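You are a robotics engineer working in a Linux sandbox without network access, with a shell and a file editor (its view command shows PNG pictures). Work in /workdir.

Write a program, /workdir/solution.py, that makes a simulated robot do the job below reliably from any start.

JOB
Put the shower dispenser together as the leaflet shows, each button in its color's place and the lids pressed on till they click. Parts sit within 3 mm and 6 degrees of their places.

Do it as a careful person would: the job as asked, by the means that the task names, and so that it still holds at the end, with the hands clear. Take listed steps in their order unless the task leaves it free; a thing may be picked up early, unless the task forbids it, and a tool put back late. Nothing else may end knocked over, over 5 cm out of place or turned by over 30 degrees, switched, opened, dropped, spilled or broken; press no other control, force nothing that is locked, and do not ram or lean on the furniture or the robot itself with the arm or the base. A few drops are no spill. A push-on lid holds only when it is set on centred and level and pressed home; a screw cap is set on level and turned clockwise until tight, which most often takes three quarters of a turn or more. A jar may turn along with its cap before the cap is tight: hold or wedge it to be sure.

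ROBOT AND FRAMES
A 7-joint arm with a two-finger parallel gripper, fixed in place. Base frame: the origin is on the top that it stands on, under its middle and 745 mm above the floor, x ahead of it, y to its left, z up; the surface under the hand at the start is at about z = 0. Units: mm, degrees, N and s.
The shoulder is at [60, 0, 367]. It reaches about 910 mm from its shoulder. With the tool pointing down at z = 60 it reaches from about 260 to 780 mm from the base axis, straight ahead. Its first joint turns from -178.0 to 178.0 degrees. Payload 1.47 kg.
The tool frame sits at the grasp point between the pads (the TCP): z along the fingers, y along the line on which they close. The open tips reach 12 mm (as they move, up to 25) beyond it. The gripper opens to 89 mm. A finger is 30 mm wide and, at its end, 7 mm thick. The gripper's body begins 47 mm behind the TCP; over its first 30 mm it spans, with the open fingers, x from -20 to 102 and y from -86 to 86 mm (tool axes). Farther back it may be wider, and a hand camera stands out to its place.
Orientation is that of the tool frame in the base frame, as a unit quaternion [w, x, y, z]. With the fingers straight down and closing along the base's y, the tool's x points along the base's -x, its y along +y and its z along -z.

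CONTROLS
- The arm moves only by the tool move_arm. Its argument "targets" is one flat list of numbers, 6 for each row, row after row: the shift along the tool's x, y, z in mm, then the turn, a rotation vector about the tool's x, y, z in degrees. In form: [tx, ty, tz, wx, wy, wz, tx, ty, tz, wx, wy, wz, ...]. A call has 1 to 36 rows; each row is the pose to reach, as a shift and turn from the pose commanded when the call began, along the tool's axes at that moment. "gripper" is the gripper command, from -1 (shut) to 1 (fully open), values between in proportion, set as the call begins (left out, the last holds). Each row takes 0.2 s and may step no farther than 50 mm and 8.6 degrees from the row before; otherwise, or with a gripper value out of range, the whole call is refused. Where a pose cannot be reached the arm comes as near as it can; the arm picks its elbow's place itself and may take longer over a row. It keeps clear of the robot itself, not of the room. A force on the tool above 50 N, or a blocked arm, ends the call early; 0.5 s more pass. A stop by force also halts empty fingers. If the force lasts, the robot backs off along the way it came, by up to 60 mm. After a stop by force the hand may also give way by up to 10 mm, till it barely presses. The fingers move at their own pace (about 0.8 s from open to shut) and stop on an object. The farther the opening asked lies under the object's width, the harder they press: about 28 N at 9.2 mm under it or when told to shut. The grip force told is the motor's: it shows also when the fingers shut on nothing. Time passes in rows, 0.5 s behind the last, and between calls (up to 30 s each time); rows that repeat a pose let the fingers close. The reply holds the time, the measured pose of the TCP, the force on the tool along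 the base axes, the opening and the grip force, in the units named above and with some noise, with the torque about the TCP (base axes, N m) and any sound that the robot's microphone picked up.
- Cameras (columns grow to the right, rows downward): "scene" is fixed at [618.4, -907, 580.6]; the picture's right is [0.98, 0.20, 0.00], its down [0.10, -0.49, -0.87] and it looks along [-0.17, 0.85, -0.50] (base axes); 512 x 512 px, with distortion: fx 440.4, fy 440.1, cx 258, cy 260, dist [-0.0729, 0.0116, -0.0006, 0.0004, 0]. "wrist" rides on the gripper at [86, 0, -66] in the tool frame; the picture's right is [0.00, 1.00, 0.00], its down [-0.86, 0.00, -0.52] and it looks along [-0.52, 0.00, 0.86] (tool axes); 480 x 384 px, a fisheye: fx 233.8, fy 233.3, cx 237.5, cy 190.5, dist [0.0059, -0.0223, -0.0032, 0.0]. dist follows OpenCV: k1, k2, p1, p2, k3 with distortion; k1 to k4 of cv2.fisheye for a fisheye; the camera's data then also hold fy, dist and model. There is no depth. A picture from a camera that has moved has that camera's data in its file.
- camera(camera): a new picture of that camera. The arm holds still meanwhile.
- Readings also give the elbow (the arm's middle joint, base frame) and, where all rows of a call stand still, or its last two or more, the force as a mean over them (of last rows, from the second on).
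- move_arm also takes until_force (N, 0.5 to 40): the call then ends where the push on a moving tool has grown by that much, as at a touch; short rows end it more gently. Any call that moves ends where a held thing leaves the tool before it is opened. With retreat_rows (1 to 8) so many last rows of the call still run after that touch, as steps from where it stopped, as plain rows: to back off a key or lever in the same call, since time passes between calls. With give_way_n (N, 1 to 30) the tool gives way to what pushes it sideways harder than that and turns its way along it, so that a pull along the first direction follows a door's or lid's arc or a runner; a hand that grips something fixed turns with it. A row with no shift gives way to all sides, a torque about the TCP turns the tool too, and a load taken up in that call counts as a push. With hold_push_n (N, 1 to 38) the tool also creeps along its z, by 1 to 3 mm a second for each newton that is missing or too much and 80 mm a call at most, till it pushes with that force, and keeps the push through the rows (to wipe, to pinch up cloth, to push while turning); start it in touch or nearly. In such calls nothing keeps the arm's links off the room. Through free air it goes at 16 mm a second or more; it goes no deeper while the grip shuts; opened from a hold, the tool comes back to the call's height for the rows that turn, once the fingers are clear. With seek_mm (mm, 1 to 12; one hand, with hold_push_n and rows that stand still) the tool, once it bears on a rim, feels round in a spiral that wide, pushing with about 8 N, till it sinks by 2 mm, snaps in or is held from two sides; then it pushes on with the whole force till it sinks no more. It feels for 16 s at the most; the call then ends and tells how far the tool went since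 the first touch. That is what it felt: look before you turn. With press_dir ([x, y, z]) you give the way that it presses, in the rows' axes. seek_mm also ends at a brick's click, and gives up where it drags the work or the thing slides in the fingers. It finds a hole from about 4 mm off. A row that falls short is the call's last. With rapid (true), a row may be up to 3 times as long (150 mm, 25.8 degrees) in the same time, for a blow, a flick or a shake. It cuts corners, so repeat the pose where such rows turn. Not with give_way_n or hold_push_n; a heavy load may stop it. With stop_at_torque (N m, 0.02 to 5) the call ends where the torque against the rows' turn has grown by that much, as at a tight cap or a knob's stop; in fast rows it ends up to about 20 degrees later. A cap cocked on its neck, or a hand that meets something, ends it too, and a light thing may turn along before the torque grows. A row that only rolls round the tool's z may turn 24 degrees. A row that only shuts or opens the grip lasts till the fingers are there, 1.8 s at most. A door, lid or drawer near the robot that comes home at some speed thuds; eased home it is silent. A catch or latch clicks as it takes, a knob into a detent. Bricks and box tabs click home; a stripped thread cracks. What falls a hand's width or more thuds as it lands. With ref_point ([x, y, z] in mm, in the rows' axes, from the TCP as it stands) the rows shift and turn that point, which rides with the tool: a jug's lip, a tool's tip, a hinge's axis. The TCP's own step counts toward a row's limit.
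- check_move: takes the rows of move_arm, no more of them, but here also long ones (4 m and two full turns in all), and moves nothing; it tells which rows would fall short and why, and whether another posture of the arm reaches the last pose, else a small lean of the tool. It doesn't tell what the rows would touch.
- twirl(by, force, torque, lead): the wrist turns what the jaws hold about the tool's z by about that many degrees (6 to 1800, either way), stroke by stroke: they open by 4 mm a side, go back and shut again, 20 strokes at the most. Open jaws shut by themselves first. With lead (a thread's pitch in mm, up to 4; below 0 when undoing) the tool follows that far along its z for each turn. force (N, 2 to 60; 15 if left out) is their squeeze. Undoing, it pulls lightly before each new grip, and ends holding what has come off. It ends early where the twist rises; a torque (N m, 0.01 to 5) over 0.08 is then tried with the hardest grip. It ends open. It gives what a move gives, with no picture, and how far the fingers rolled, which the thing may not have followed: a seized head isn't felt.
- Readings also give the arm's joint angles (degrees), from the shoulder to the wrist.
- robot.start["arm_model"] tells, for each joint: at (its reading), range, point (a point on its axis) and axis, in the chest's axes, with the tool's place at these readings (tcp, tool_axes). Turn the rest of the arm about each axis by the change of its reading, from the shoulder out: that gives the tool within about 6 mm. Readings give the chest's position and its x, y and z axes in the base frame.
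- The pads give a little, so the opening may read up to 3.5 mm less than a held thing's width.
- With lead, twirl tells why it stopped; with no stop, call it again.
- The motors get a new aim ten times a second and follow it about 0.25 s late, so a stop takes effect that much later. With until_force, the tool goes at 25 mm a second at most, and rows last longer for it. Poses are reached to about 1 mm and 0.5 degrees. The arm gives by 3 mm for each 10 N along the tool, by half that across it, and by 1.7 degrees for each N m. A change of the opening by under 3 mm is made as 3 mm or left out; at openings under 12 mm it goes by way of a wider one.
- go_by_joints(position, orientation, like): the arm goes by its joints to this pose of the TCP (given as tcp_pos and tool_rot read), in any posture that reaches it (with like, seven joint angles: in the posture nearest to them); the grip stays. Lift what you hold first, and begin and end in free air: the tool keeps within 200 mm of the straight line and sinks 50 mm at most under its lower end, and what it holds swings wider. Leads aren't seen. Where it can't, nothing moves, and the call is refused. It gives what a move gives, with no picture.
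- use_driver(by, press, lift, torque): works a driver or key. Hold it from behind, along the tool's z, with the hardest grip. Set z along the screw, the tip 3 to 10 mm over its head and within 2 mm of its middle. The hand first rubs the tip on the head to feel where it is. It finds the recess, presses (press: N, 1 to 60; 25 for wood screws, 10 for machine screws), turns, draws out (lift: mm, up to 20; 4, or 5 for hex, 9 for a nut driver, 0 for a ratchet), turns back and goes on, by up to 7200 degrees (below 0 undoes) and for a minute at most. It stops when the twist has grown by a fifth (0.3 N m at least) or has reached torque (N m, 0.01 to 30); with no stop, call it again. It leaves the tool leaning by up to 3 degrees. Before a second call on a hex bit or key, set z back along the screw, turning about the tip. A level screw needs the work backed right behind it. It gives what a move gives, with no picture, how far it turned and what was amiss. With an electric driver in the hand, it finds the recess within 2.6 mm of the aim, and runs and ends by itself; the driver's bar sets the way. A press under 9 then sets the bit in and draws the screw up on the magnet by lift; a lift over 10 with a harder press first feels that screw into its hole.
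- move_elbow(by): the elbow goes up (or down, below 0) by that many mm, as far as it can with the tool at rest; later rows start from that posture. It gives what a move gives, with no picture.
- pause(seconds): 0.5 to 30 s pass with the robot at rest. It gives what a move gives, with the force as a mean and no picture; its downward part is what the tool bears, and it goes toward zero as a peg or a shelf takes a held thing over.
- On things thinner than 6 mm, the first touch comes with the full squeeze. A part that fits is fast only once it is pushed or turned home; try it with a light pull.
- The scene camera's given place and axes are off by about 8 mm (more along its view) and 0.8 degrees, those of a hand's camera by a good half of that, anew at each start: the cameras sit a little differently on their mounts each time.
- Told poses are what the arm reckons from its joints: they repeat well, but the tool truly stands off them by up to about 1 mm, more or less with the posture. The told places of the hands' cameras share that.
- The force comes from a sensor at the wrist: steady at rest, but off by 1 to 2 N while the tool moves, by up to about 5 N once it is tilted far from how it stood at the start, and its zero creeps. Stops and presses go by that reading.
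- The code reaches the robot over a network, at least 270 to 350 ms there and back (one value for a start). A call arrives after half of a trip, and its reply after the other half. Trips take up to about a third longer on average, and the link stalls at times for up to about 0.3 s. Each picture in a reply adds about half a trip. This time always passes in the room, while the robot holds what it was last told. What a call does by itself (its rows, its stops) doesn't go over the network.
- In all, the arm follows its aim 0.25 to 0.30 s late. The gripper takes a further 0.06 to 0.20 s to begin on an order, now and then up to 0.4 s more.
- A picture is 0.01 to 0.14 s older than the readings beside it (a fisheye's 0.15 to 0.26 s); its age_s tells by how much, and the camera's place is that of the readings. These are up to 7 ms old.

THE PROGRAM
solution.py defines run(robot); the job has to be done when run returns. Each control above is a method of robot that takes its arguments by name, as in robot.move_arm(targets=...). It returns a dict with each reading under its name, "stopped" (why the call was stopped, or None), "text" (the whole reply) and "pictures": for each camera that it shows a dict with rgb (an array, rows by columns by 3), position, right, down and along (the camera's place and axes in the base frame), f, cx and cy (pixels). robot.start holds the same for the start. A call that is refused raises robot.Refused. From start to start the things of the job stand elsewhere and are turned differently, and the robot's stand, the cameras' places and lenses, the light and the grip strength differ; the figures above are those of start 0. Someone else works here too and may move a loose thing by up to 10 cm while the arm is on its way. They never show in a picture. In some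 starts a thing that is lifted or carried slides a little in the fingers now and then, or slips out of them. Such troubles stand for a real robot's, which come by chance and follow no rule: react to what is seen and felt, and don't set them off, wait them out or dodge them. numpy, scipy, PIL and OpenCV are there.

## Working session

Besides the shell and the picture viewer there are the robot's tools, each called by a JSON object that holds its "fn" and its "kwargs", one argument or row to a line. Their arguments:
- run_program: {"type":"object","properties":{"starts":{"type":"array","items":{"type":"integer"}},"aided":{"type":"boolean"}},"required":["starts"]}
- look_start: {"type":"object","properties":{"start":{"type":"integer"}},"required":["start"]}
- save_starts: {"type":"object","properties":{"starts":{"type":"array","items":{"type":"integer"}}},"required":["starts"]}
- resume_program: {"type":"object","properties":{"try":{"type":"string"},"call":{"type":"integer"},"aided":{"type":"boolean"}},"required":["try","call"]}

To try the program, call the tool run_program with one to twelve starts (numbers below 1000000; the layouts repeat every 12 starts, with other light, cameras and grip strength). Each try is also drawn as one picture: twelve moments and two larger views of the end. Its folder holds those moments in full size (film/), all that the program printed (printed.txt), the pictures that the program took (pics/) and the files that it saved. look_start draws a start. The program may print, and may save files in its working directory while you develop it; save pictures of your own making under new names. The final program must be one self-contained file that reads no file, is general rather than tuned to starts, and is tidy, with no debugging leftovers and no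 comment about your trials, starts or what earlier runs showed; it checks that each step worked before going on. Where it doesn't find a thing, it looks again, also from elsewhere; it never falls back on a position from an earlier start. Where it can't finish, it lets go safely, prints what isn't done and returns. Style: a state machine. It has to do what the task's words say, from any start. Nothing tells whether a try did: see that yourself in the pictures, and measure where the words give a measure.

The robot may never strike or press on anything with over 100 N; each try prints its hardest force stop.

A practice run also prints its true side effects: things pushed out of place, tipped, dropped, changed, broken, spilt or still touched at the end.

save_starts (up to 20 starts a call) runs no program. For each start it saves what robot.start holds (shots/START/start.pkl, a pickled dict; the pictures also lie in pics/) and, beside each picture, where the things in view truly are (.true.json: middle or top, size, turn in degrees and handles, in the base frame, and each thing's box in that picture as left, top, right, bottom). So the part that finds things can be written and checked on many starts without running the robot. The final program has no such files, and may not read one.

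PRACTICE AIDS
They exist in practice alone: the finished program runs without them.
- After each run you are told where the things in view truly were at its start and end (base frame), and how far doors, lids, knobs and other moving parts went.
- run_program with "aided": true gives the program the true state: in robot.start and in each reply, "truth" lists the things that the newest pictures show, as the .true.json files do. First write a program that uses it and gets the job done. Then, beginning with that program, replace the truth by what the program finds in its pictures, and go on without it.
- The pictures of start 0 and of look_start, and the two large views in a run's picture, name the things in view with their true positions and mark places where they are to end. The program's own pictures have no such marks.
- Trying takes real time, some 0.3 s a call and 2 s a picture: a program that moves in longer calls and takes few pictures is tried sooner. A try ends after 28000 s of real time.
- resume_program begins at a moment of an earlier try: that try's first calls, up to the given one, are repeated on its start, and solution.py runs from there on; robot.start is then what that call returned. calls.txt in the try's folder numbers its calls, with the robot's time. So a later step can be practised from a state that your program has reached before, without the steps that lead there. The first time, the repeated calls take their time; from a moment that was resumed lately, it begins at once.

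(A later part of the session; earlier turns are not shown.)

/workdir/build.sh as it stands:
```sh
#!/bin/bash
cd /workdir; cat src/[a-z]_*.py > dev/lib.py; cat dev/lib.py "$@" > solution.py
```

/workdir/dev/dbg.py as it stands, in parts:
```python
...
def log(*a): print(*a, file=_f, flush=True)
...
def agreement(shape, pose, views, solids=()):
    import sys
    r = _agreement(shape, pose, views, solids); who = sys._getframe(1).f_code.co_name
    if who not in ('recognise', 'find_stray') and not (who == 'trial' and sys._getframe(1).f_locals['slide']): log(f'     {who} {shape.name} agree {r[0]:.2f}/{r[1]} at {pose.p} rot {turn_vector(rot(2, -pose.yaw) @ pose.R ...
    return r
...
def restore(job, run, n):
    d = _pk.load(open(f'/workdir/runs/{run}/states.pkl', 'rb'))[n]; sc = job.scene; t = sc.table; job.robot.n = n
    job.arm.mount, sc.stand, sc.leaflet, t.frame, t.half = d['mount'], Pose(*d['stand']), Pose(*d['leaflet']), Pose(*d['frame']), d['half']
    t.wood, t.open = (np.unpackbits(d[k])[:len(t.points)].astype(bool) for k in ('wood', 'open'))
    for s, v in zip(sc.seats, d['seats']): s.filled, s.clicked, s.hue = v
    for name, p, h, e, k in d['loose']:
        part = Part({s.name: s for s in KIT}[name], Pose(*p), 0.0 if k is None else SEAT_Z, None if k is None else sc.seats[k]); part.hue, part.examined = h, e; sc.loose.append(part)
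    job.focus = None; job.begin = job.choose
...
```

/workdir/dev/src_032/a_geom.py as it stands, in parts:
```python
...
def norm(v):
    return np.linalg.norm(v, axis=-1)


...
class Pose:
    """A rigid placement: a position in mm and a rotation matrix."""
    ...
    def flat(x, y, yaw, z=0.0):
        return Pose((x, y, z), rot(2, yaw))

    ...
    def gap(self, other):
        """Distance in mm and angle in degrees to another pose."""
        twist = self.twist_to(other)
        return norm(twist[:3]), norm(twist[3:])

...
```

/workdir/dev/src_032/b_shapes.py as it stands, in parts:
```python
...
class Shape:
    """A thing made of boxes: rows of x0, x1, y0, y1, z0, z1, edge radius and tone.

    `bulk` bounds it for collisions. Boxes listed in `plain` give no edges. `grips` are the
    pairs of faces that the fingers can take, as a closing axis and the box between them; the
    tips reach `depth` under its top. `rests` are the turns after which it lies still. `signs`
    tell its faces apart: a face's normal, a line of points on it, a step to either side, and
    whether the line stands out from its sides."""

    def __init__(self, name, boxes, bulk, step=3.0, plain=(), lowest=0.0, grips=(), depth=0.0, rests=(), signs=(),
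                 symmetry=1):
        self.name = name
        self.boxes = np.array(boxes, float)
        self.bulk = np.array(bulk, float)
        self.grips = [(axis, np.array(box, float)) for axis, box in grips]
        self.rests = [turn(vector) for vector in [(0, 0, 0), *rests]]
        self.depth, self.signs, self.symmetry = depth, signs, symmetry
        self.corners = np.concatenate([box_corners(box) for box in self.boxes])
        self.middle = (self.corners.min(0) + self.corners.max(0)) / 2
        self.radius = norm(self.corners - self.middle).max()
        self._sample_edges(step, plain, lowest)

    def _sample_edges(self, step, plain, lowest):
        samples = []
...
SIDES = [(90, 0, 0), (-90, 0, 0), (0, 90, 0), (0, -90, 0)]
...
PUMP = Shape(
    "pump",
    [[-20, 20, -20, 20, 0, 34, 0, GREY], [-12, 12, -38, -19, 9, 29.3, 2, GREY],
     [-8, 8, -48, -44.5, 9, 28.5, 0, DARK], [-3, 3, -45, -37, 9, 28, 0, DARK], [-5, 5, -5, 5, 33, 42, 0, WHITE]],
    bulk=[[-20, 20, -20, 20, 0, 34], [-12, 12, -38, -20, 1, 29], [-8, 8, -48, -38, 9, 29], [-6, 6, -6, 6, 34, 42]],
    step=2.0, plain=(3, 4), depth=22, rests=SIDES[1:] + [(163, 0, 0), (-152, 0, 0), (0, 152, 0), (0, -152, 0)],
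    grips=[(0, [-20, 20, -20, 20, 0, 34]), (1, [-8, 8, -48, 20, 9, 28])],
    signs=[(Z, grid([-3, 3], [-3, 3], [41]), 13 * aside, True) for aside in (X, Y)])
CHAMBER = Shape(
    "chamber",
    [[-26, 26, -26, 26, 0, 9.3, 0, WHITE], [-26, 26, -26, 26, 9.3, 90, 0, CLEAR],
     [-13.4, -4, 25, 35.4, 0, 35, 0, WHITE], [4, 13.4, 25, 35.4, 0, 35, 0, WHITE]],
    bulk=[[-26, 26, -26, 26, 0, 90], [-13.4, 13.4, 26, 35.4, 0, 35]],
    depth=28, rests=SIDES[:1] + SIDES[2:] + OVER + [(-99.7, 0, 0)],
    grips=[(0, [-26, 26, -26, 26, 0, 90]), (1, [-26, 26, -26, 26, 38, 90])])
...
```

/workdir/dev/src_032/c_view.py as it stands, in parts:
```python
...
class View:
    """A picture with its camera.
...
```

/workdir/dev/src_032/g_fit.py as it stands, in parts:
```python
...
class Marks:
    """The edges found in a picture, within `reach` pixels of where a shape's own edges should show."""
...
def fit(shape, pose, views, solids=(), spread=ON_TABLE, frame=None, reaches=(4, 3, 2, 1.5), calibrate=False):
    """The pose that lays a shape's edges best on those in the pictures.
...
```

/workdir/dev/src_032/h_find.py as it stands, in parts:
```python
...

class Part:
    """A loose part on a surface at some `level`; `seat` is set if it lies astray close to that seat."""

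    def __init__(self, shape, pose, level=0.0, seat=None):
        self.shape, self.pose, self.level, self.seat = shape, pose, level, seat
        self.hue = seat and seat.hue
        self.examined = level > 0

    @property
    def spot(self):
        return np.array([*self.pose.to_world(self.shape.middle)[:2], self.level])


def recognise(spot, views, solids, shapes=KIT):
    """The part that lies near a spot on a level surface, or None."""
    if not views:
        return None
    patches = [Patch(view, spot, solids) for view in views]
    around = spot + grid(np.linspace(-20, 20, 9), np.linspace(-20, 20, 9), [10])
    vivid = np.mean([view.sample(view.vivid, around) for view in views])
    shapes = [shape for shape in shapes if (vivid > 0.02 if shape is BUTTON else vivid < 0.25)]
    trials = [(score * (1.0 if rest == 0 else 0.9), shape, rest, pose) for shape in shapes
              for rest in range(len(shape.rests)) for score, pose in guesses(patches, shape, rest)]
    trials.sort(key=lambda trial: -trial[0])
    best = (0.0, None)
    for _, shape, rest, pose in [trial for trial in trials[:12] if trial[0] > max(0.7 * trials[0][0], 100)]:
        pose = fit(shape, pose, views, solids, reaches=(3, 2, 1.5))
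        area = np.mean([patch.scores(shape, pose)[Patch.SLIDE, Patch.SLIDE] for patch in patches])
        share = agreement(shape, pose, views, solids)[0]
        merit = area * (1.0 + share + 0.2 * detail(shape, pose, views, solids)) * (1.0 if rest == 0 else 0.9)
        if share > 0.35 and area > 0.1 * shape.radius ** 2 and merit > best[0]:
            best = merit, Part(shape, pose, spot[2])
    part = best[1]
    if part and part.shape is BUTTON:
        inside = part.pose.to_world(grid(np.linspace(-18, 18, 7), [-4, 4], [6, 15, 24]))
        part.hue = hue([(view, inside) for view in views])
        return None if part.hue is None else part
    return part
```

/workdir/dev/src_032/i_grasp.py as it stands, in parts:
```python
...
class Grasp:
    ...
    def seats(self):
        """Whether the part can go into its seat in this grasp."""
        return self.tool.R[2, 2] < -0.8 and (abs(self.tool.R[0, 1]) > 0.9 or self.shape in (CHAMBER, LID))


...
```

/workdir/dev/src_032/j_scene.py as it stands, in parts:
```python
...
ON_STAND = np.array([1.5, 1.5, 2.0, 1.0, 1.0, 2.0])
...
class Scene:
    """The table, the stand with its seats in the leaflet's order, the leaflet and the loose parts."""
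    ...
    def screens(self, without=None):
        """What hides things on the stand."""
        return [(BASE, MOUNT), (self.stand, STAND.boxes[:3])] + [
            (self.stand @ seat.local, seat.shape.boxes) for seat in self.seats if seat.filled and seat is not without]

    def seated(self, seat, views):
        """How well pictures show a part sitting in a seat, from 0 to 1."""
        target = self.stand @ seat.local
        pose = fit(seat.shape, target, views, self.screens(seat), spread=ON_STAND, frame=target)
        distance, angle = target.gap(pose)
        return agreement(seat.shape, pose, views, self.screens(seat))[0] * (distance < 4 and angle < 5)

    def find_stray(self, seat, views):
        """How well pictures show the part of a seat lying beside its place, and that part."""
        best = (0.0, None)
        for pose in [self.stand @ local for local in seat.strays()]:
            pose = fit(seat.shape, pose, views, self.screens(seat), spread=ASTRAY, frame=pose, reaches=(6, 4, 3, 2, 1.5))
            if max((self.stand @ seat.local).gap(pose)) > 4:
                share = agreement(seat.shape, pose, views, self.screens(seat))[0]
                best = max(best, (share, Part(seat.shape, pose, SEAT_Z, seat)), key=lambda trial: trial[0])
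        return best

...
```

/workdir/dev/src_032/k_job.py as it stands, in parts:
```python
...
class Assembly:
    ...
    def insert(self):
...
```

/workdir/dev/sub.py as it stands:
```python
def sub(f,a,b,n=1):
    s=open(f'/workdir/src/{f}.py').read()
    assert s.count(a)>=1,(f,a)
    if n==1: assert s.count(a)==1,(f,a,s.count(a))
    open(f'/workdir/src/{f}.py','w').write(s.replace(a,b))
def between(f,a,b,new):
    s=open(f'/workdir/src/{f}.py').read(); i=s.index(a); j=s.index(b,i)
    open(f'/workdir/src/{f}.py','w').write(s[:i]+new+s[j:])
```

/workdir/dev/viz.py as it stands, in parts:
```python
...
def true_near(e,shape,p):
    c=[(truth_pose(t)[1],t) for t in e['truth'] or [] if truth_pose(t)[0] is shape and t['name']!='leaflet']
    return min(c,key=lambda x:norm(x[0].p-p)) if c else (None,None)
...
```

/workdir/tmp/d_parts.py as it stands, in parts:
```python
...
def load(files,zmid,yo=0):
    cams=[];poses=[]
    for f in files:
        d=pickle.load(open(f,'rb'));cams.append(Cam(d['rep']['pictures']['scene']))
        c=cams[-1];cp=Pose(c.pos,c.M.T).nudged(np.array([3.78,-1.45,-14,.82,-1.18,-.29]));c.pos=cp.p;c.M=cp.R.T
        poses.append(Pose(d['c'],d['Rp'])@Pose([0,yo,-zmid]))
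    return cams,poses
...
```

```bash
cd /workdir; export OMP_NUM_THREADS=1; python - <<'E'
import sys; sys.path.insert(0,'dev')
from sub import *
between('b_shapes','    `bulk` bounds it','        self.name = name','''    `bulk` bounds it for collisions. Boxes listed in `plain` give no edges; those in `keys` tell
    which way a square body is turned. `grips` are the pairs of faces that the fingers can take,
    as a closing axis and the box between them; the tips reach `depth` under its top. `rests` are
    the turns after which it lies still. `signs` tell its faces apart: a face's normal, a line of
    points on it, a step to either side, and whether the line stands out from its sides."""

    def __init__(self, name, boxes, bulk, step=3.0, plain=(), keys=(), lowest=0.0, grips=(), depth=0.0, rests=(),
                 signs=(), symmetry=1):
''')
sub('b_shapes','''        self._sample_edges(step, plain, lowest)
''','''        self._sample_edges(step, plain, lowest)
        self.on_key = np.isin(self.edge // 12, keys)
''')
sub('b_shapes','''    step=2.0, plain=(3, 4), depth=22, rests=SIDES[1:] + [(163, 0, 0), (-152, 0, 0), (0, 152, 0), (0, -152, 0)],
''','''    step=2.0, plain=(3, 4), keys=(1, 2), depth=22,
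    rests=SIDES[1:] + [(163, 0, 0), (-152, 0, 0), (0, 152, 0), (0, -152, 0)],
''')
sub('b_shapes','''    depth=28, rests=SIDES[:1]''','''    keys=(2, 3), depth=28, rests=SIDES[:1]''')
sub('h_find','''class Part:
''','''def oriented(shape, pose, views, solids, margin):
    """A pose, or that quarter turn of it for which the shape's keys show more clearly by some margin."""
    def clearness(turned):
        marks = [Marks(view, shape, turned, 2.0, solids) for view in views]
        return np.mean([(m.agreement[shape.on_key[m.index]] - 0.3).sum() for m in marks]) + margin * (turned is pose)

    return max([pose] + [pose @ Pose.flat(0, 0, yaw) for yaw in (90, 180, 270)], key=clearness)


class Part:
''')
sub('h_find','''        pose = fit(shape, pose, views, solids, reaches=(3, 2, 1.5))
        area''','''        pose = fit(shape, pose, views, solids, reaches=(3, 2, 1.5))
        pose = oriented(shape, pose, views, solids, 3.0)
        area''')
E
./build.sh dev/dbg.py; grep -n "edge" src/b_shapes.py | head; cat > dev/t57.py <<'E'
from viz import *
import sys
def clear(shape,p,views,sol):
    ms=[Marks(v,shape,p,2.0,sol) for v in views]
    return np.mean([(m.agreement[shape.on_key[m.index]]-.3).sum() for m in ms])
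out={}
for f,shape in (('c',CHAMBER),('p',PUMP)):
  D=pickle.load(open(f'/workdir/tmp/exam_{f}.pkl','rb'))
  for x in D:
    w=x['where']
    if w not in('examine','inspect'): continue
    g=x['looks']; views=[View(e['pic'],e['opening'],e['mount']) for e in g]; e=g[0]
    sc=Scene(); sc.stand=Pose(*e['stand'])
    for s,f in zip(sc.seats,e['filled']): s.filled=f
    if w=='examine':
        tp,t=true_near(e,shape,Pose(*e['part'][1]).p)
        if t is None or t['tilt']>5 or norm(tp.p-e['part'][1][0])>30: continue
        cases=[(fit(shape,tp,views),())]
    else:
        cases=[(fit(shape,sc.stand@s.local,views,sc.screens(s),spread=ON_STAND,frame=sc.stand@s.local),sc.screens(s)) for s in sc.seats if s.filled and s.shape is shape]
    for pose,sol in cases:
        s=[clear(shape,pose@Pose.flat(0,0,a),views,sol) for a in (0,90,180,270)]
        out.setdefault((shape.name,w),[]).append((round(s[0]-max(s[1:]),1),x['run'][1:3]+'_'+x['run'][9:],e['n']))
for k,r in out.items():
    r.sort(); print(k,len(r),'med',r[len(r)//2][0],*['%s(%s/%s)'%t for t in r[:7]])
E
python dev/t57.py
```

```text
7:    """A thing made of boxes: rows of x0, x1, y0, y1, z0, z1, edge radius and tone.
9:    `bulk` bounds it for collisions. Boxes listed in `plain` give no edges; those in `keys` tell
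26:        self._sample_edges(step, plain, lowest)
27:        self.on_key = np.isin(self.edge // 12, keys)
29:    def _sample_edges(self, step, plain, lowest):
40:                edge = (index * 3 + axis) * 4 + side1 * 2 + side2
46:                        samples.append((point, np.eye(3)[axis], n1, n2, box[6], edge))
47:        self.point, self.tangent, self.n1, self.n2, self.rounding, self.edge = map(np.array, zip(*samples))
('chamber', 'examine') 60 med 16.2 7.4(27_28/377) 7.9(30_47/417) 8.1(30_46/451) 8.3(29_25/520) 8.3(29_25/565) 8.3(32_41/423) 8.6(27_33/406)
('chamber', 'inspect') 121 med 2.0 -15.9(32_39/642) -15.4(32_39/495) -2.6(30_47/612) -1.9(30_47/460) -1.5(32_40/445) -1.0(32_39/495) -0.6(32_40/596)
('pump', 'examine') 94 med 39.3 27.1(30_47/84) 31.8(27_34/34) 33.0(29_25/195) 33.8(30_35/68) 33.9(27_29/168) 34.5(32_42/41) 34.7(32_41/81)
```

```bash
cd /workdir; export OMP_NUM_THREADS=1; cat > dev/t58.py <<'E'
from viz import *
import sys
def clear(shape,p,views,sol):
    ms=[Marks(v,shape,p,2.0,sol) for v in views]
    return np.mean([(m.agreement[shape.on_key[m.index]]-.3).sum() for m in ms])
out={}
for d in sorted(sum([glob.glob(f'/workdir/runs/{a}*') for a in sys.argv[1:]],[])):
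    run=d.split('/')[-1]
    try: L=pickle.load(open(d+'/log.pkl','rb'))
    except Exception: continue
    groups=[]
    for e in L:
        w=e['where'][1] if e['where'][0]=='look_from' else e['where'][0]
        if w not in('inspect','verify'): continue
        if groups and w=='inspect'==groups[-1][0] and e['n']-groups[-1][1][-1]['n']<=12 and len(groups[-1][1])<3: groups[-1][1].append(e)
        else: groups.append((w,[e]))
    for w,g in groups:
        e=g[0]; views=[View(e['pic'],e['opening'],e['mount']) for e in g]
        sc=Scene(); sc.stand=Pose(*e['stand'])
        for s,f in zip(sc.seats,e['filled']): s.filled=f
        if any(s.filled and s.shape is CHAMBER for s in sc.seats): continue
        for s in ([sc.seats[e['seat']]] if w=='verify' else [s for s in sc.seats if s.filled]):
            if s.shape is not PUMP: continue
            tg=sc.stand@s.local; sol=sc.screens(s); pose=fit(PUMP,tg,views,sol,spread=ON_STAND,frame=tg)
            c=[clear(PUMP,pose@Pose.flat(0,0,a),views,sol) for a in (0,90,180,270)]
            out.setdefault((w,len(views)),[]).append((round(c[0]-max(c[1:]),1),run[1:3]+'_'+run[9:],e['n']))
for k,r in out.items():
    r.sort(); print(k,len(r),'med',r[len(r)//2][0],*['%s(%s/%s)'%t for t in r[:7]])
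E
python dev/t58.py 027 029 030 032; cat src/i_grasp.py
```

```text
('verify', 1) 69 med 30.2 16.3(32_39/64) 18.4(27_28/82) 18.5(32_41/181) 19.3(29_25/274) 19.5(29_25/135) 20.7(30_47/173) 21.5(29_27/123)
('inspect', 3) 174 med 22.3 -10.6(30_37/713) 0.9(27_29/367) 2.7(27_29/407) 4.1(32_41/330) 4.3(27_28/327) 4.3(27_29/407) 4.3(32_41/330)
('inspect', 1) 4 med 28.6 22.5(29_23/261) 22.8(29_23/142) 28.6(29_23/142) 33.8(29_23/261)


# ---------------------------------------------------------------- grasps

CARRY_HEIGHT = 112.0
# Leans of the fingers in degrees, each with how far the tips reach past the middle of the gripped faces.
LEANS = [(lean, 8) for lean in range(-60, 61, 15)] + [(-45, -3), (45, -3), (-60, 2), (60, 2)]


class Grasp:
    """A way to hold a shape: the tool's pose in the shape's frame and the width between the pads."""

    def __init__(self, shape, tool, width):
        self.shape, self.tool, self.width = shape, tool, width
        self.load = shape, tool.inv()

    @property
    def seats(self):
        """Whether the part can go into its seat in this grasp."""
        return self.tool.R[2, 2] < -0.8 and (abs(self.tool.R[0, 1]) > 0.9 or self.shape in (CHAMBER, LID))


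def grasps(shape, pose):
    """Grasps on a shape as it lies, from above and leaning about the line on which the fingers close."""
    floor = pose.to_world(shape.corners)[:, 2].min()
    for axis, box in shape.grips:
        if abs(pose.R[2, axis]) > 0.2:
            continue
        corners = pose.to_world(box_corners(box))
        width, top = box[2 * axis + 1] - box[2 * axis], corners[:, 2].max()
        for sign, (lean, beyond) in itertools.product((1, -1), LEANS):
            closing = sign * pose.R[:, axis]
            down = unit(closing * closing[2] - Z)
            R = np.stack([np.cross(closing, down), closing, down], 1) @ rot(1, lean)
            tips = corners.mean(0)
            tips[2] = max(top - shape.depth, floor + 4 + 15.7 * abs(R[2, 0]))
            tips += R[:, 2] * [beyond, beyond, 0]
            tool = Pose(tips - R[:, 2] * finger_reach(width), R)
            yield Grasp(shape, pose.inv() @ tool, width)


class Access:
    """A straight way in to a tool pose, from a hover pose that the arm can travel to.

    `exit` is the step out for each mm of height, and the height of the hover pose."""

    def __init__(self, tool, hover, opening, goals, cost):
        self.tool, self.hover, self.opening, self.goals, self.cost = tool, hover, opening, goals, cost
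        self.exit = (hover.p - tool.p) / (hover.p - tool.p)[2], hover.p[2]


def lowest_point(tool, opening, load):
    boxes = [(tool, box) for box in [*finger_boxes(opening), *FITTINGS]]
    if load:
        boxes += [(tool @ load[1], box) for box in load[0].bulk]
    return min(frame.to_world(box_corners(box))[:, 2].min() for frame, box in boxes)


def access(pose, grasp, obstacles, travel, seat=None):
    """The best way to bring the hand to a grasp on a part at some pose and away again, or None.

    The hover pose is clear of the `travel` obstacles. Into a seat, the way is straight down."""
    tool = pose @ grasp.tool
    rise = (seat.hover if seat else CARRY_HEIGHT + 8) - lowest_point(tool, grasp.width, grasp.load)
    for gap in (16.0, 10.0, 6.0):
        opening = min(grasp.width + gap, Arm.WIDE)
        room = min(obstacles.tool_clearance([tool], width) for width in (opening, grasp.width))
        if room > 0:
            break
    else:
        return None
    inner = obstacles.reach(tool)
    if not inner:
        return None
    best = None
    for way in [Z, tool.R[:, 2] / tool.R[2, 2]] if tool.R[2, 2] > -0.99 and not seat else [Z]:
        line = [tool.shifted(way * height) for height in np.linspace(0, rise, 12)]
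        if obstacles.tool_clearance(line, opening) < 0:
            continue
        if not seat and obstacles.tool_clearance(line[1:], grasp.width, grasp.load) < -2:
            continue
        if travel.tool_clearance(line[-1:], opening, grasp.load) < 2:
            continue
        goals = [(outer[0][0], (cost + outer[0][1]) / 2) for q, cost in inner for outer in [travel.reach(line[-1], q)] if outer]
        if goals:
            goals.sort(key=lambda goal: goal[1])
            cost = goals[0][1] + (16 - gap) / 5 + max(6 - room, 0) / 3 + (np.arccos(np.clip(-tool.R[2, 2], -1, 1)) / 0.45) ** 2
            if best is None or cost < best.cost:
                best = Access(tool, line[-1], opening, goals, cost)
    return best


def quarter_turns(R):
    """How many quarter turns a part is from standing upright."""
    return 1 - round(R[2, 2])


class Planner:
    """Chooses grasps, and resting places for changing a grasp, in a scene."""

    REGRASP_COST = 7.0

    def __init__(self, scene, part, margin):
        self.scene, self.part, self.shape = scene, part, part.shape
        self.near = scene.obstacles(part, margin=margin)
        self.travel = scene.obstacles(part, CARRY_HEIGHT, margin)
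        self.places = {}

    def access(self, pose, grasp, seat=None):
        """A way in, dearer for each time that one like it has led nowhere."""
        way = access(pose, grasp, self.near, self.travel, seat)
        if way:
            way.cost += 8.0 * sum(max(way.tool.gap(tool)) < 12 for tool in self.scene.failed)
        return way

    def picks(self, pose):
        """The grasps within reach on the part at some pose, with their ways in, the easiest first."""
        seat = self.part.seat if pose is self.part.pose else None
        found = [(grasp, self.access(pose, grasp, seat)) for grasp in grasps(self.shape, pose)]
        return sorted([pair for pair in found if pair[1]], key=lambda pair: pair[1].cost)

    def seating(self, grasp, seat):
        """The best way into a seat with a grasp, as the seated pose and its access, or None."""
        found = []
        for quarter in range(self.shape.symmetry if grasp.seats else 0):
            pose = self.scene.stand @ seat.local @ Pose.flat(0, 0, 90 * quarter)
            way = self.access(pose, grasp, seat)
            if way:
                way.cost += 1.0 + way.tool.R[:, 0] @ self.scene.stand.R[:, 1]
                found.append((pose, way))
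        return min(found, key=lambda pair: pair[1].cost, default=None)

    def direct(self, pose, seats, picks=None):
        """Ways to take the part from a pose straight to a seat: cost, grasp, way in and seat."""
        found = []
        for grasp, way in self.picks(pose) if picks is None else picks:
            options = [(self.seating(grasp, seat), seat) for seat in seats]
            found += [(way.cost + option[1].cost, grasp, way, seat) for option, seat in options if option]
            if len(found) >= 4 * len(seats):
                break
        return sorted(found, key=lambda plan: plan[0])

    def clearings(self):
        """A few well separated spots with room around them, in easy reach."""
        table = self.scene.table
        spots = grid(np.arange(-400, 700, 20), np.arange(-640, 641, 20), [25.0])
        reach, bearing = norm(spots[:, :2] - SHOULDER[:2]), np.arctan2(spots[:, 1], spots[:, 0] - SHOULDER[0])
        spots = spots[(reach > 270) & (reach < 590) & (np.abs(bearing) < 1.85) & (table.inset(spots) > 110)]
        room = np.min([box_distance(pose.to_local(spots), boxes) - (50 if boxes[:, 5].max() > 100 else 0)
                       for pose, boxes in self.scene.fixtures() + self.scene.others(self.part)], 0)
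        merit = np.where(room > 50, np.minimum(room, 130) - 0.04 * norm(spots - self.scene.stand.p), -np.inf)
        found = []
        while len(found) < 3 and merit.max(initial=-np.inf) > -np.inf:
            found.append(spots[merit.argmax()] * [1, 1, 0])
            merit[norm(spots - found[-1]) < 120] = -np.inf
        return found

    def onward(self, pose, seats):
        """What it costs to get the part from a pose into a seat, by turns towards upright if it lies."""
        turns = quarter_turns(pose.R)
        if not turns:
            return min((plan[0] for plan in self.direct(pose, seats)), default=np.inf)
        return min((way.cost + staged[0] for grasp in grasps(self.shape, pose)
                    if (staged := self.staging(grasp, seats, turns)) and (way := self.access(pose, grasp))), default=np.inf)

    def resting_place(self, grasp, rest, seats):
        """The best place to bring the part to one of its rests from a grasp: cost, pose and access; or None."""
        for spot in self.clearings:
            poses = [self.shape.resting(rest, spot, yaw) for yaw in range(0, 360, 45)]
            ways = sorted([(pose, way) for pose in poses if (way := self.access(pose, grasp))], key=lambda pair: pair[1].cost)
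            places = ((way.cost + self.REGRASP_COST + (self.onward(pose, seats) if seats else 0), pose, way) for pose, way in ways)
            found = list(itertools.islice((place for place in places if place[0] < np.inf), 4 if rest else 1))
            if found:
                return min(found, key=lambda place: place[0])
        return None

    def staging(self, grasp, seats, turns=3):
        """The most upright resting place from a grasp, under so many quarter turns, that leads on to the seats."""
        for rest, R in sorted(enumerate(self.shape.rests), key=lambda pair: quarter_turns(pair[1])):
            _, closing, fingers = (R @ grasp.tool.R)[2]
            if quarter_turns(R) < turns and abs(closing) < 0.1 and fingers < -0.45:
                key = rest, len(seats), *np.round(grasp.tool.p / 2), *np.round(grasp.tool.R * 10).ravel()
                if key not in self.places:
                    self.places[key] = self.resting_place(grasp, rest, seats)
                if self.places[key]:
                    return self.places[key]
        return None

    def plans(self, seats):
        """Ways to begin with the part, the best first: cost, grasp, way in, and a seat or None for a regrasp."""
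        picks = self.picks(self.part.pose)
        found = self.direct(self.part.pose, seats, picks)
        for some, turns in ((picks, quarter_turns(self.part.pose.R)), (picks[:3], 3)):
            if not found or found[0][3] and found[0][0] > self.REGRASP_COST + 3:
                found += [(way.cost + staged[0], grasp, way, None) for grasp, way in some
                          if (staged := self.staging(grasp, seats, turns))]
        return sorted(found, key=lambda plan: plan[0])
```

```bash
cd /workdir; export OMP_NUM_THREADS=1; python - <<'E'
import sys; sys.path.insert(0,'dev')
from sub import *
sub('h_find','''        pose = oriented(shape, pose, views, solids, 3.0)
''','')
sub('h_find','''        return None if part.hue is None else part
    return part
''','''        return None if part.hue is None else part
    if part:
        part.pose = fit(part.shape, oriented(part.shape, part.pose, views, solids, 3.0), views, solids, reaches=(2, 1.5))
    return part
''')
sub('j_scene','''        distance, angle = target.gap(pose)
''','''        distance, angle = target.gap(oriented(seat.shape, pose, views, self.screens(seat), 7.0))
''')
sub('j_scene','''reaches=(6, 4, 3, 2, 1.5))
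            if max((self.stand''','''reaches=(6, 4, 3, 2, 1.5))
            pose = oriented(seat.shape, pose, views, self.screens(seat), 7.0)
            if max((self.stand''')
E
grep -n "state" runs/032_start39/log.txt | sed -n 15,30p; cat dev/tw_miss.py; cat > dev/tw_39.py <<'E'
def tweak(job):
    restore(job, '032_start39', 499); job.begin = job.inspect
E
./build.sh dev/dbg.py dev/tw_39.py
```

```text
462:   state 321
469:   state 325
523:   state 364
530:   state 368
567:   state 387
574:   state 391
628:   state 430
636:   state 435
717:   state 499
724:   state 503
775:   state 539
782:   state 543
831:   state 577
839:   state 582
863:   state 600
871:   state 605
def tweak(job):
    ins = Assembly.insert
    def insert(self):
        global SEARCH
        keep = SEARCH
        if self.seat.shape is BUTTON: SEARCH = [[(0, 4.0)], [(2.5, 2.5)], [(0, -3.0)]][self.seat.bay] + keep
        try: return ins(self)
        finally: SEARCH = keep
    Assembly.insert = insert
    ch = Assembly.choose
    Assembly.choose = lambda self: None if self.scene.step() is CHAMBER else ch(self)
    restore(job, '030_start37', 235)
```

{"fn": "resume_program", "kwargs": {
  "try": "032_start39",
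  "call": 499,
  "aided": true
}}

```text
start 39: the program ran to its end; ended at 1266 s after 214 calls; force stops 0; side effects: none; picture: runs/033_start39/film.png
truly, at the start (base frame, mm): dispenser stand middle [360.0, -45.0, 61.0], turned -57.0 degrees; pump middle [186.0, 195.0, 21.0], turned -111.0 degrees; orange button middle [139.0, 335.0, 15.0], turned -64.0 degrees; soap chamber middle [527.0, 114.0, 45.0], turned -17.0 degrees; pump middle [95.0, 280.0, 21.0], turned -104.0 degrees; purple button middle [459.0, 53.0, 15.0], turned -91.0 degrees; soap chamber middle [799.0, -299.0, 45.0], turned 128.0 degrees; pump middle [275.0, 134.0, 21.0], turned 24.0 degrees; green button middle [166.0, 367.0, 15.0], turned -51.0 degrees; soap chamber middle [588.0, -165.0, 45.0], turned 134.0 degrees; chamber lid middle [675.0, -227.0, 11.0], turned 44.0 degrees; chamber lid middle [465.0, -217.0, 11.0], turned 151.0 degrees; chamber lid middle [612.0, -471.0, 11.0], turned 149.0 degrees
truly, at the end (base frame, mm): dispenser stand middle [360.0, -45.0, 61.0], turned -57.0 degrees; pump middle [359.0, -47.0, 71.0], turned -57.0 degrees; orange button middle [289.0, 1.0, 72.0], turned -57.0 degrees; soap chamber middle [417.0, -102.0, 129.0], turned -57.0 degrees; pump middle [317.0, 19.0, 71.0], turned -57.0 degrees; purple button middle [331.0, -65.0, 72.0], turned -57.0 degrees; soap chamber middle [333.0, 29.0, 129.0], turned -57.0 degrees; pump middle [401.0, -112.0, 71.0], turned -57.0 degrees; green button middle [374.0, -131.0, 72.0], turned -57.0 degrees; soap chamber middle [375.0, -36.0, 129.0], turned -58.0 degrees; chamber lid middle [371.0, -39.0, 178.0], turned -148.0 degrees; chamber lid middle [413.0, -105.0, 178.0],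 turned 123.0 degrees; chamber lid middle [329.0, 27.0, 178.0], turned -57.0 degrees
The dispenser is put together.
```

```bash
cd /workdir; python dev/rep.py 033 032; cat src/d_plan.py src/e_arm.py
```

```text
032_start36 set_down@72 p76 [pump slipped out of fingers@154] set_down@193 p76 set_down@280 [pump is not where it was seen@302] p84 <xxx......... []> b86 b84 b94 <xxxxxx...... []> c75 c80 [chamber slipped out of fingers@738] c76 <xxxxxxxxx... []> l91 l91 [lid slipped out of fingers@971] l93 <xxxxxxxxxxxx []>
032_start37 p64x2 p73x2 set_down@214 p65x2 <xxx......... []> b71 b92 b83 <xxxxxx...... []> c77 c80 c85 <xxxxxxxxx... []> l81 l88 l88 <xxxxxxxxxxxx []>
032_start39 p77 p76 set_down@175 p84 <xxx......... []> b89 b86 b61 <xxxxxx...... []> c79 [chamber is not where it was seen@539] <xxxxxx..x... []> c79 c65 <xxxxxxxxx... []> l72 l74 set_down@857 l82 <xxxxxxxxxxxx []>
032_start40 p67 p78 p83 <xxx......... []> b86 [button is not where it was seen@295] b95 b94 <xxxxxx...... []> c70 c72 c76 <xxxxxxxxx... []> l86 set_down@744 l91 l84 <xxxxxxxxxxxx []>
032_start41 p81 p79x3 p88 <xxx......... []> b94 b95 b95 <xxxxxx...... []> c79 c64 c72 <xxxxxxxxx... []> l86 l87 l82 <xxxxxxxxxxxx []>
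032_start42 [arm cannot get down to pump this w@63] set_down@87 p67x2 p65 p78 <xxx......... []> b76 b93 b83x3 <xxxxxx...... []> c80 c82 c72 <xxxxxxxxx... []> l76 l82 l72 <xxxxxxxxxxxx []>
033_start39 <xxxxxx.xx... [('left chamber', 0.7, 0.8, 0.5, 0.1, 0.3, 179.6)]> c82 <xxxxxxxxx... []> l71 l73 set_down@236 l85 <xxxxxxxxxxxx []>


# ---------------------------------------------------------------- kinematics and clearance

SHOULDER = np.array([60.0, 0.0, 367.0])
UPPER_ARM = np.array([52.5, 0.0, 293.0])
FOREARM = np.array([77.5, 0.0, -342.5])
WRIST_TO_TCP = np.array([76.0, 0.0, -246.8])
JOINT_LOW = np.array([-175.0, -116, -175, -3, -175, -95, -175])
JOINT_HIGH = np.array([175.0, 118, 175, 181, 175, 178, 175])
CHANCE = np.random.default_rng()
FLIP = np.diag([1.0, -1.0, -1.0])
LINK_BOXES = [np.array([[-35, 90, -55, 55, 130, 335]], float), np.array([[-45, 120, -55, 55, -385, 50]], float),
              np.array([[-45, 118, -50, 50, -100, 60]], float)]


def tool_axes(heading, lean=0.0):
    """Fingers down, the camera looking towards `heading`; `lean` tips the fingers that way too."""
    return rot(2, heading) @ rot(1, -lean) @ np.diag([-1.0, 1.0, -1.0])


def link_frames(q):
    """Origins and axes of the upper arm, forearm, wrist and tool for rows of joint angles."""
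    upper = rot(2, q[:, 0]) @ rot(1, q[:, 1]) @ rot(2, q[:, 2])
    fore = upper @ rot(1, q[:, 3] - 180)
    hand = fore @ rot(2, -q[:, 4]) @ rot(1, q[:, 5])
    elbow = SHOULDER + upper @ UPPER_ARM
    wrist = elbow + fore @ FOREARM
    return [(np.tile(SHOULDER, (len(q), 1)), upper), (elbow, fore), (wrist, hand),
            (wrist + hand @ WRIST_TO_TCP, hand @ rot(2, -q[:, 6]) @ FLIP)]


def tool_at(q):
    origins, axes = link_frames(np.array([q]))[-1]
    return Pose(origins[0], axes[0])


def postures(tool):
    """Joint angles that reach a tool pose, found for a sweep of the last joint, and how awkward they are."""
    q7 = np.arange(-168.0, 169.0, 3.0)
    hand = tool.R @ FLIP @ rot(2, q7)
    span = tool.p - hand @ WRIST_TO_TCP - SHOULDER
    a, b = norm(UPPER_ARM), norm(FOREARM)
    cosine = (a * a + b * b - norm(span) ** 2) / (2 * a * b)
    q7, hand, span, cosine = (v[np.abs(cosine) < 1] for v in (q7, hand, span, cosine))
    bend = np.degrees(np.arccos(cosine) - np.arcsin(UPPER_ARM[0] / a) - np.arcsin(FOREARM[0] / b))
    fore = rot(1, -bend)
    line = unit(UPPER_ARM + fore @ FOREARM)
    side = np.cross(Y, line)
    span, pitch_axis = unit(span), hand[:, :, 1]
    along = (pitch_axis * span).sum(1)
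    across = pitch_axis - along[:, None] * span
    k = -(fore[:, :, 2] * line).sum(1) * along / ((fore[:, :, 2] * side).sum(1) * norm(across) + 1e-9)
    up = unit(Z - span * span[:, 2:])
    found, swivels = [], []
    for sign in (1, -1):
        out = k[:, None] * unit(across) + sign * np.sqrt(np.maximum(1 - k * k, 0))[:, None] * np.cross(span, unit(across))
        upper = np.stack([out, np.cross(span, out), span], -1) @ np.stack([side, np.cross(line, side), line], -2)
        wrist = np.swapaxes(upper @ fore, 1, 2) @ hand
        q1, q2, q3, q5, q6 = np.degrees([
            np.arctan2(upper[:, 1, 2], upper[:, 0, 2]), np.arccos(np.clip(upper[:, 2, 2], -1, 1)),
            np.arctan2(upper[:, 2, 1], -upper[:, 2, 0]), np.arctan2(wrist[:, 0, 1], wrist[:, 1, 1]),
            np.arctan2(-wrist[:, 2, 0], wrist[:, 2, 2])])
        swivel = np.degrees(np.arccos(np.clip(-(out * up).sum(1), -1, 1)))
        for shoulder in ([q1, q2, q3], [wrap(q1 + 180), -q2, wrap(q3 + 180)]):
            found.append(np.stack([*shoulder, 180 - bend, q5, q6, q7], 1)[np.abs(k) <= 1])
            swivels.append(swivel[np.abs(k) <= 1])
    q, swivel = np.concatenate(found), np.concatenate(swivels)
    room = np.minimum(q - JOINT_LOW, JOINT_HIGH - q)
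    cost = ((swivel / 35) ** 2 + (np.maximum(22 - room, 0) ** 2).sum(1) / 150 + (q[:, 2] / 110) ** 2
            + (q[:, 4] / 110) ** 2 + (np.maximum(45 - q[:, 3], 0) / 15) ** 2 + np.clip(6 - np.abs(q[:, 5]) / 6, 0, 3)
            + (q[:, 5] < 0))
    usable = (room > 4).all(1) & (swivel < 75) & (q[:, 3] > 27)
    order = np.argsort(cost[usable])
    return q[usable][order], cost[usable][order]


def placed_boxes(origins, axes, boxes):
    """Centres, axes and half sizes of boxes that ride on each of several frames."""
    centres = origins[:, None] + np.einsum("nij,kj->nki", axes, (boxes[:, 0:6:2] + boxes[:, 1:6:2]) / 2)
    halves = np.tile((boxes[:, 1:6:2] - boxes[:, 0:6:2]) / 2, (len(origins), 1))
    return centres.reshape(-1, 3), np.repeat(axes, len(boxes), 0), halves


class Obstacles:
    """Boxes to keep off, from (pose, boxes, margin) triples."""

    FAR = 60.0

    def __init__(self, solids):
        self.solids = list(solids)
        parts = [placed_boxes(pose.p[None], pose.R[None], boxes) for pose, boxes, _ in self.solids]
        self.centres, self.axes, self.halves = (np.concatenate(column) for column in zip(*parts))
        self.margins = np.concatenate([np.full(len(boxes), margin) for _, boxes, margin in self.solids])

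    def clearance(self, origins, axes, boxes):
        """For each frame, the least gap (by separating axes) between its boxes and the obstacles."""
        centres, frames, halves = placed_boxes(origins, axes, boxes)
        offset = np.einsum("abi,bij->abj", centres[:, None] - self.centres, self.axes)
        rough = norm(np.maximum(np.abs(offset) - self.halves, 0)) - norm(halves)[:, None] - self.margins
        a, b = np.nonzero(rough < self.FAR)
        t, mine, theirs = offset[a, b], halves[a], self.halves[b]
        R = np.swapaxes(self.axes[b], 1, 2) @ frames[a]
        own = np.swapaxes(R, 1, 2)
        crosses = np.cross(np.eye(3)[None, :, None], own[:, None]).reshape(-1, 9, 3)
        tests = unit(np.concatenate([np.broadcast_to(np.eye(3), own.shape), own, crosses], 1))
        gaps = np.abs(tests @ t[..., None]) - np.abs(tests) @ theirs[..., None] - np.abs(tests @ R) @ mine[..., None]
        gaps = np.where(norm(tests) > 0.5, gaps[..., 0], -np.inf).max(1) - self.margins[b]
        least = np.full(len(origins), self.FAR)
        np.minimum.at(least, a // len(boxes), gaps)
        return least

    def hand_clearance(self, origins, axes, opening, load=None):
        """The same for the hand at some tool frames; `load` is a held shape and its pose in the tool."""
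        least = self.clearance(origins, axes, np.concatenate([finger_boxes(opening), PALM, FITTINGS]))
        if load:
            shape, held = load
            least = np.minimum(least, self.clearance(origins + axes @ held.p, axes @ held.R, shape.bulk))
        return least

    def tool_clearance(self, tools, opening, load=None):
        return self.hand_clearance(np.array([t.p for t in tools]), np.array([t.R for t in tools]), opening, load).min()

    def link_clearance(self, q):
        frames = link_frames(q)
        return np.min([self.clearance(*frame, boxes) for frame, boxes in zip(frames, LINK_BOXES)], 0)

    def reach(self, tool, near=None):
        """Postures for a tool pose whose links stay clear, one of each family, the easiest first, with costs."""
        q, cost = postures(tool)
        if near is not None and len(q):
            apart = posture_gap(q, near)
            q, cost = q[apart < 50], (cost + (apart / 25) ** 2)[apart < 50]
        if not len(q):
            return []
        clear = self.link_clearance(q)
        cost = np.where(clear > 0, cost + (np.maximum(30 - clear, 0) / 15) ** 2, np.inf)
        found = []
        while cost.min() < np.inf and len(found) < 6:
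            best = cost.argmin()
            found.append((q[best], cost[best]))
            cost[np.abs(q - q[best]).max(1) < 100] = np.inf
        return found

    def joint_path(self, start, goal, opening, load, allowed):
        """A free path through `allowed` postures, from two trees grown towards each other, or None."""
        ends = np.array([start, goal])
        hand_margin = min(15.0, self.hand_clearance(*link_frames(ends)[-1], opening, load).min() - 4)
        link_margin = min(8.0, self.link_clearance(ends).min() - 4)

        def advance(a, b):
            """The postures on the line from a to b as far as it is free, and whether that is all the way."""
            q = np.linspace(a, b, int(joint_travel(a, b) / 25) + 2)[1:]
            for first in range(0, len(q), 12):
                some = q[first:first + 12]
                clear = ((self.hand_clearance(*link_frames(some)[-1], opening, load) > hand_margin)
                         & (self.link_clearance(some) > link_margin) & allowed(some))
                if not clear.all():
                    return q[:first + clear.argmin()], False
            return q, True

        if not allowed(ends).all():
            return None
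        if advance(start, goal)[1]:
            return [start, goal]
        trees = Tree(start, advance), Tree(goal, advance)
        for aim in easy_postures(ends):
            small, large = sorted(trees, key=lambda tree: len(tree.nodes))
            count = len(small.nodes)
            small.grow(aim)
            if len(small.nodes) > count and large.grow(small.nodes[-1]):
                return shortened(trees[0].branch()[::-1] + trees[1].branch()[1:], lambda a, b: advance(a, b)[1])
        return None


class Tree:
    """Postures that are joined to a root by free lines."""

    def __init__(self, root, advance):
        self.nodes, self.parents, self.advance = root[None], [None], advance

    def grow(self, aim):
        """Grows from the nearest node towards a posture; returns whether it got there."""
        parent = joint_travel(self.nodes, aim).argmin()
        line, arrived = self.advance(self.nodes[parent], aim)
        for node in line[::-8][::-1] if arrived else line[-2::-8][::-1]:
            self.nodes = np.vstack([self.nodes, node])
            self.parents.append(parent)
            parent = len(self.nodes) - 1
        return arrived

    def branch(self):
        """The postures from the newest node to the root."""
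        chain = [len(self.nodes) - 1]
        while chain[-1]:
            chain.append(self.parents[chain[-1]])
        return list(self.nodes[chain])


def easy_postures(ends, count=900):
    """Random postures: all round the shoulder with the fingers down, and about the line between two postures."""
    q = CHANCE.uniform([-172, -45, 0, 70, 0, 0, ends[:, 6].min()], [172, 40, 0, 172, 0, 0, ends[:, 6].max()], (count, 7))
    q[:, 2] = CHANCE.normal(0, 35, count)
    down = link_frames(q)[1][1][:, 2]
    q[:, 4], q[:, 5] = np.degrees([np.arctan2(-down[:, 1], down[:, 0]), np.arccos(down[:, 2])])
    between = ends[0] + np.clip(CHANCE.uniform(-0.3, 1.3, (count, 1)), 0, 1) * (ends[1] - ends[0])
    between += CHANCE.normal(0, [1, 1, 1, 1, 0.7, 1, 0.7], (count, 7)) * np.linspace(10, 35, count)[:, None]
    q = np.stack([between, q], 1).reshape(-1, 7)
    return q[((q > JOINT_LOW) & (q < JOINT_HIGH)).all(1)]


def shortened(path, free):
    """A path pulled tighter: its corners are drawn towards the line between their neighbours, or left out."""
    for _ in range(4):
        for k in range(len(path) - 2, 0, -1):
            before, corner, after = path[k - 1:k + 2]
            if free(before, after):
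                del path[k]
                continue
            share = joint_travel(before, corner) / (joint_travel(before, corner) + joint_travel(corner, after))
            pull = before + share * (after - before) - corner
            for mask in (0.5, np.arange(7) >= 4, np.arange(7) == 6, 0.6 * (np.arange(7) % 2), 0.6 * (np.arange(7) % 2 == 0)):
                if free(before, path[k] + mask * pull) and free(path[k] + mask * pull, after):
                    path[k], pull = path[k] + mask * pull, (1 - mask) * pull
    return path


def posture_gap(q, other):
    """The largest joint difference; joints 1 and 3 count as one while they line up."""
    step = q - other
    apart = np.abs(step)
    apart[:, 0] = np.abs(step[:, 0] + step[:, 2] * np.cos(np.radians(other[1])))
    apart[:, 2] *= max(abs(np.sin(np.radians(other[1]))), 0.3)
    return apart.max(1)


def joint_travel(start, end):
    """A rough bound in mm on how far the hand moves between two postures."""
    return norm((end - start) * [9, 9, 7, 8, 4, 5, 2])


# ---------------------------------------------------------------- the arm


EVERYWHERE = np.zeros(3), np.inf


def around(point):
    return point * [1, 1, 0], 220.0


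class Setback(Exception):
    """A step did not work out; `focus` is the centre and radius of what needs a new look, if anything."""

    def __init__(self, reason, focus=None):
        super().__init__(reason)
        self.focus = focus


class Arm:
    """Moves the robot in the base frame and keeps its latest readings.

    `load` is the held shape with its pose in the tool frame, or None. `clicked` is set when a snap is heard."""

    WIDE = 88.9

    def __init__(self, robot):
        self.robot = robot
        self.mount = np.zeros(7)
        self.load = None
        self.grip_width = 0.0
        self.clicked = False
        self.take_readings(robot.start)

    def take_readings(self, reply):
        w, x, y, z = reply["tool_rot"]
        self.pose = Pose(reply["tcp_pos"], Rotation.from_quat([x, y, z, w]).as_matrix())
        self.joints = np.array(reply["joint angles"], float)
        self.opening = float(reply["width"])
        self.force = np.array(reply["ft_force"], float)
        self.clicked |= bool(re.search("heard:.*(snap|click)", reply["text"]))
        if self.load and self.opening < self.grip_width - 5:
            name, self.load = self.load[0].name, None
            raise Setback(f"the {name} slipped out of the fingers", around(self.pose.p))
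        return reply["stopped"]

    def rows(self, target, step):
        twist = self.pose.twist_to(target)
        count = int(np.clip(np.ceil(norm(twist[:3]) / step), 1, 30))
        count = int(max(count, np.ceil(norm(twist[:3]) / 48), np.ceil(norm(twist[3:]) / 8)))
        return [twist * (k + 1) / count for k in range(count)]

    def move(self, target, step=25.0, settle=1, opening=None, **options):
        """A straight move; returns why it was stopped, or None."""
        rows = self.rows(target, step)
        if opening is not None:
            options["gripper"] = float(np.clip(2 * opening / self.WIDE - 1, -1, 1))
        return self.take_readings(self.robot.move_arm(targets=np.ravel(rows + rows[-1:] * settle).tolist(), **options))

    def can_run(self, rows):
        return "would fall short: row" not in self.robot.check_move(targets=np.ravel(rows).tolist())["text"]

    def reach(self, target, **options):
        """A straight move that has to arrive."""
        stopped = self.move(target, **options)
        distance, angle = self.pose.gap(target)
        if distance > 5 or angle > 3:
            raise Setback(f"the arm fell {distance:.0f} mm short ({stopped})", around(self.pose.p))

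    def shift(self, shift):
        """A short step without any turn, after which the force is read at rest."""
        return self.take_readings(self.robot.move_arm(targets=[*(shift @ self.pose.R).tolist(), 0, 0, 0] * 3))

    def set_opening(self, opening):
        self.move(self.pose, settle=4, opening=opening)

    def follow(self, path):
        """Goes along a joint path in legs short enough to stay near their straight lines.

        Returns the posture at which that failed, or None."""
        for start, end in zip(path, path[1:]):
            for q in np.linspace(start, end, self.legs(start, end) + 1)[1:]:
                before, tool = self.pose, tool_at(q)
                x, y, z, w = Rotation.from_matrix(tool.R).as_quat().tolist()
                try:
                    reply = self.robot.go_by_joints(position=tool.p.tolist(), orientation=[w, x, y, z], like=q.tolist())
                    if self.take_readings(reply) and self.pose.gap(tool)[0] > 5:
                        self.give_up_way(before, reply["stopped"])
                except self.robot.Refused:
                    if not self.trace(q):
                        return q
                if posture_gap(self.joints[None], q)[0] > (40 if np.allclose(q, path[-1]) else 15):
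                    return q
        return None

    def give_up_way(self, before, reason):
        """Backs off a little towards where the hand came from."""
        back = before.p - self.pose.p
        self.move(self.pose.shifted(unit(back) * min(norm(back), 40)), step=10)
        raise Setback(f"the arm was stopped on its way ({reason})", around(self.pose.p))

    def trace(self, q):
        """Takes the tool along the curve that it would follow if the joints went straight to a posture near by."""
        if np.abs(q - self.joints)[:6].max() > 100:
            return False
        count = int(max(joint_travel(self.joints, q) / 20, np.abs(q - self.joints).sum() / 6)) + 1
        tools = [tool_at(between) for between in np.linspace(self.joints, q, count + 1)[1:]]
        for first in range(0, count, 20):
            before, rows = self.pose, [self.pose.twist_to(tool) for tool in tools[first:first + 20]]
            if not self.can_run(rows):
                return False
            if stopped := self.take_readings(self.robot.move_arm(targets=np.ravel(rows).tolist())):
                self.give_up_way(before, stopped)
        return True

    @staticmethod
    def legs(start, end):
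        for count in range(1, 8):
            tcp = link_frames(np.linspace(start, end, 2 * count + 1))[-1][0]
            bulge = tcp[1::2] - (tcp[:-1:2] + tcp[2::2]) / 2
            if norm(bulge).max() < 90 and bulge[:, 2].min() > -25:
                break
        return count

    def look(self):
        view = View(self.robot.camera(camera="wrist")["pictures"]["wrist"], self.opening, self.mount)
        self.pose = view.tool
        return view
```

```bash
cd /workdir; ./build.sh dev/dbg.py; rm -f log.txt; df -h /workdir | tail -1; du -sh runs
```

```text
/dev/vda        252G  8.8G   73G  11% /
5.5G	runs
```

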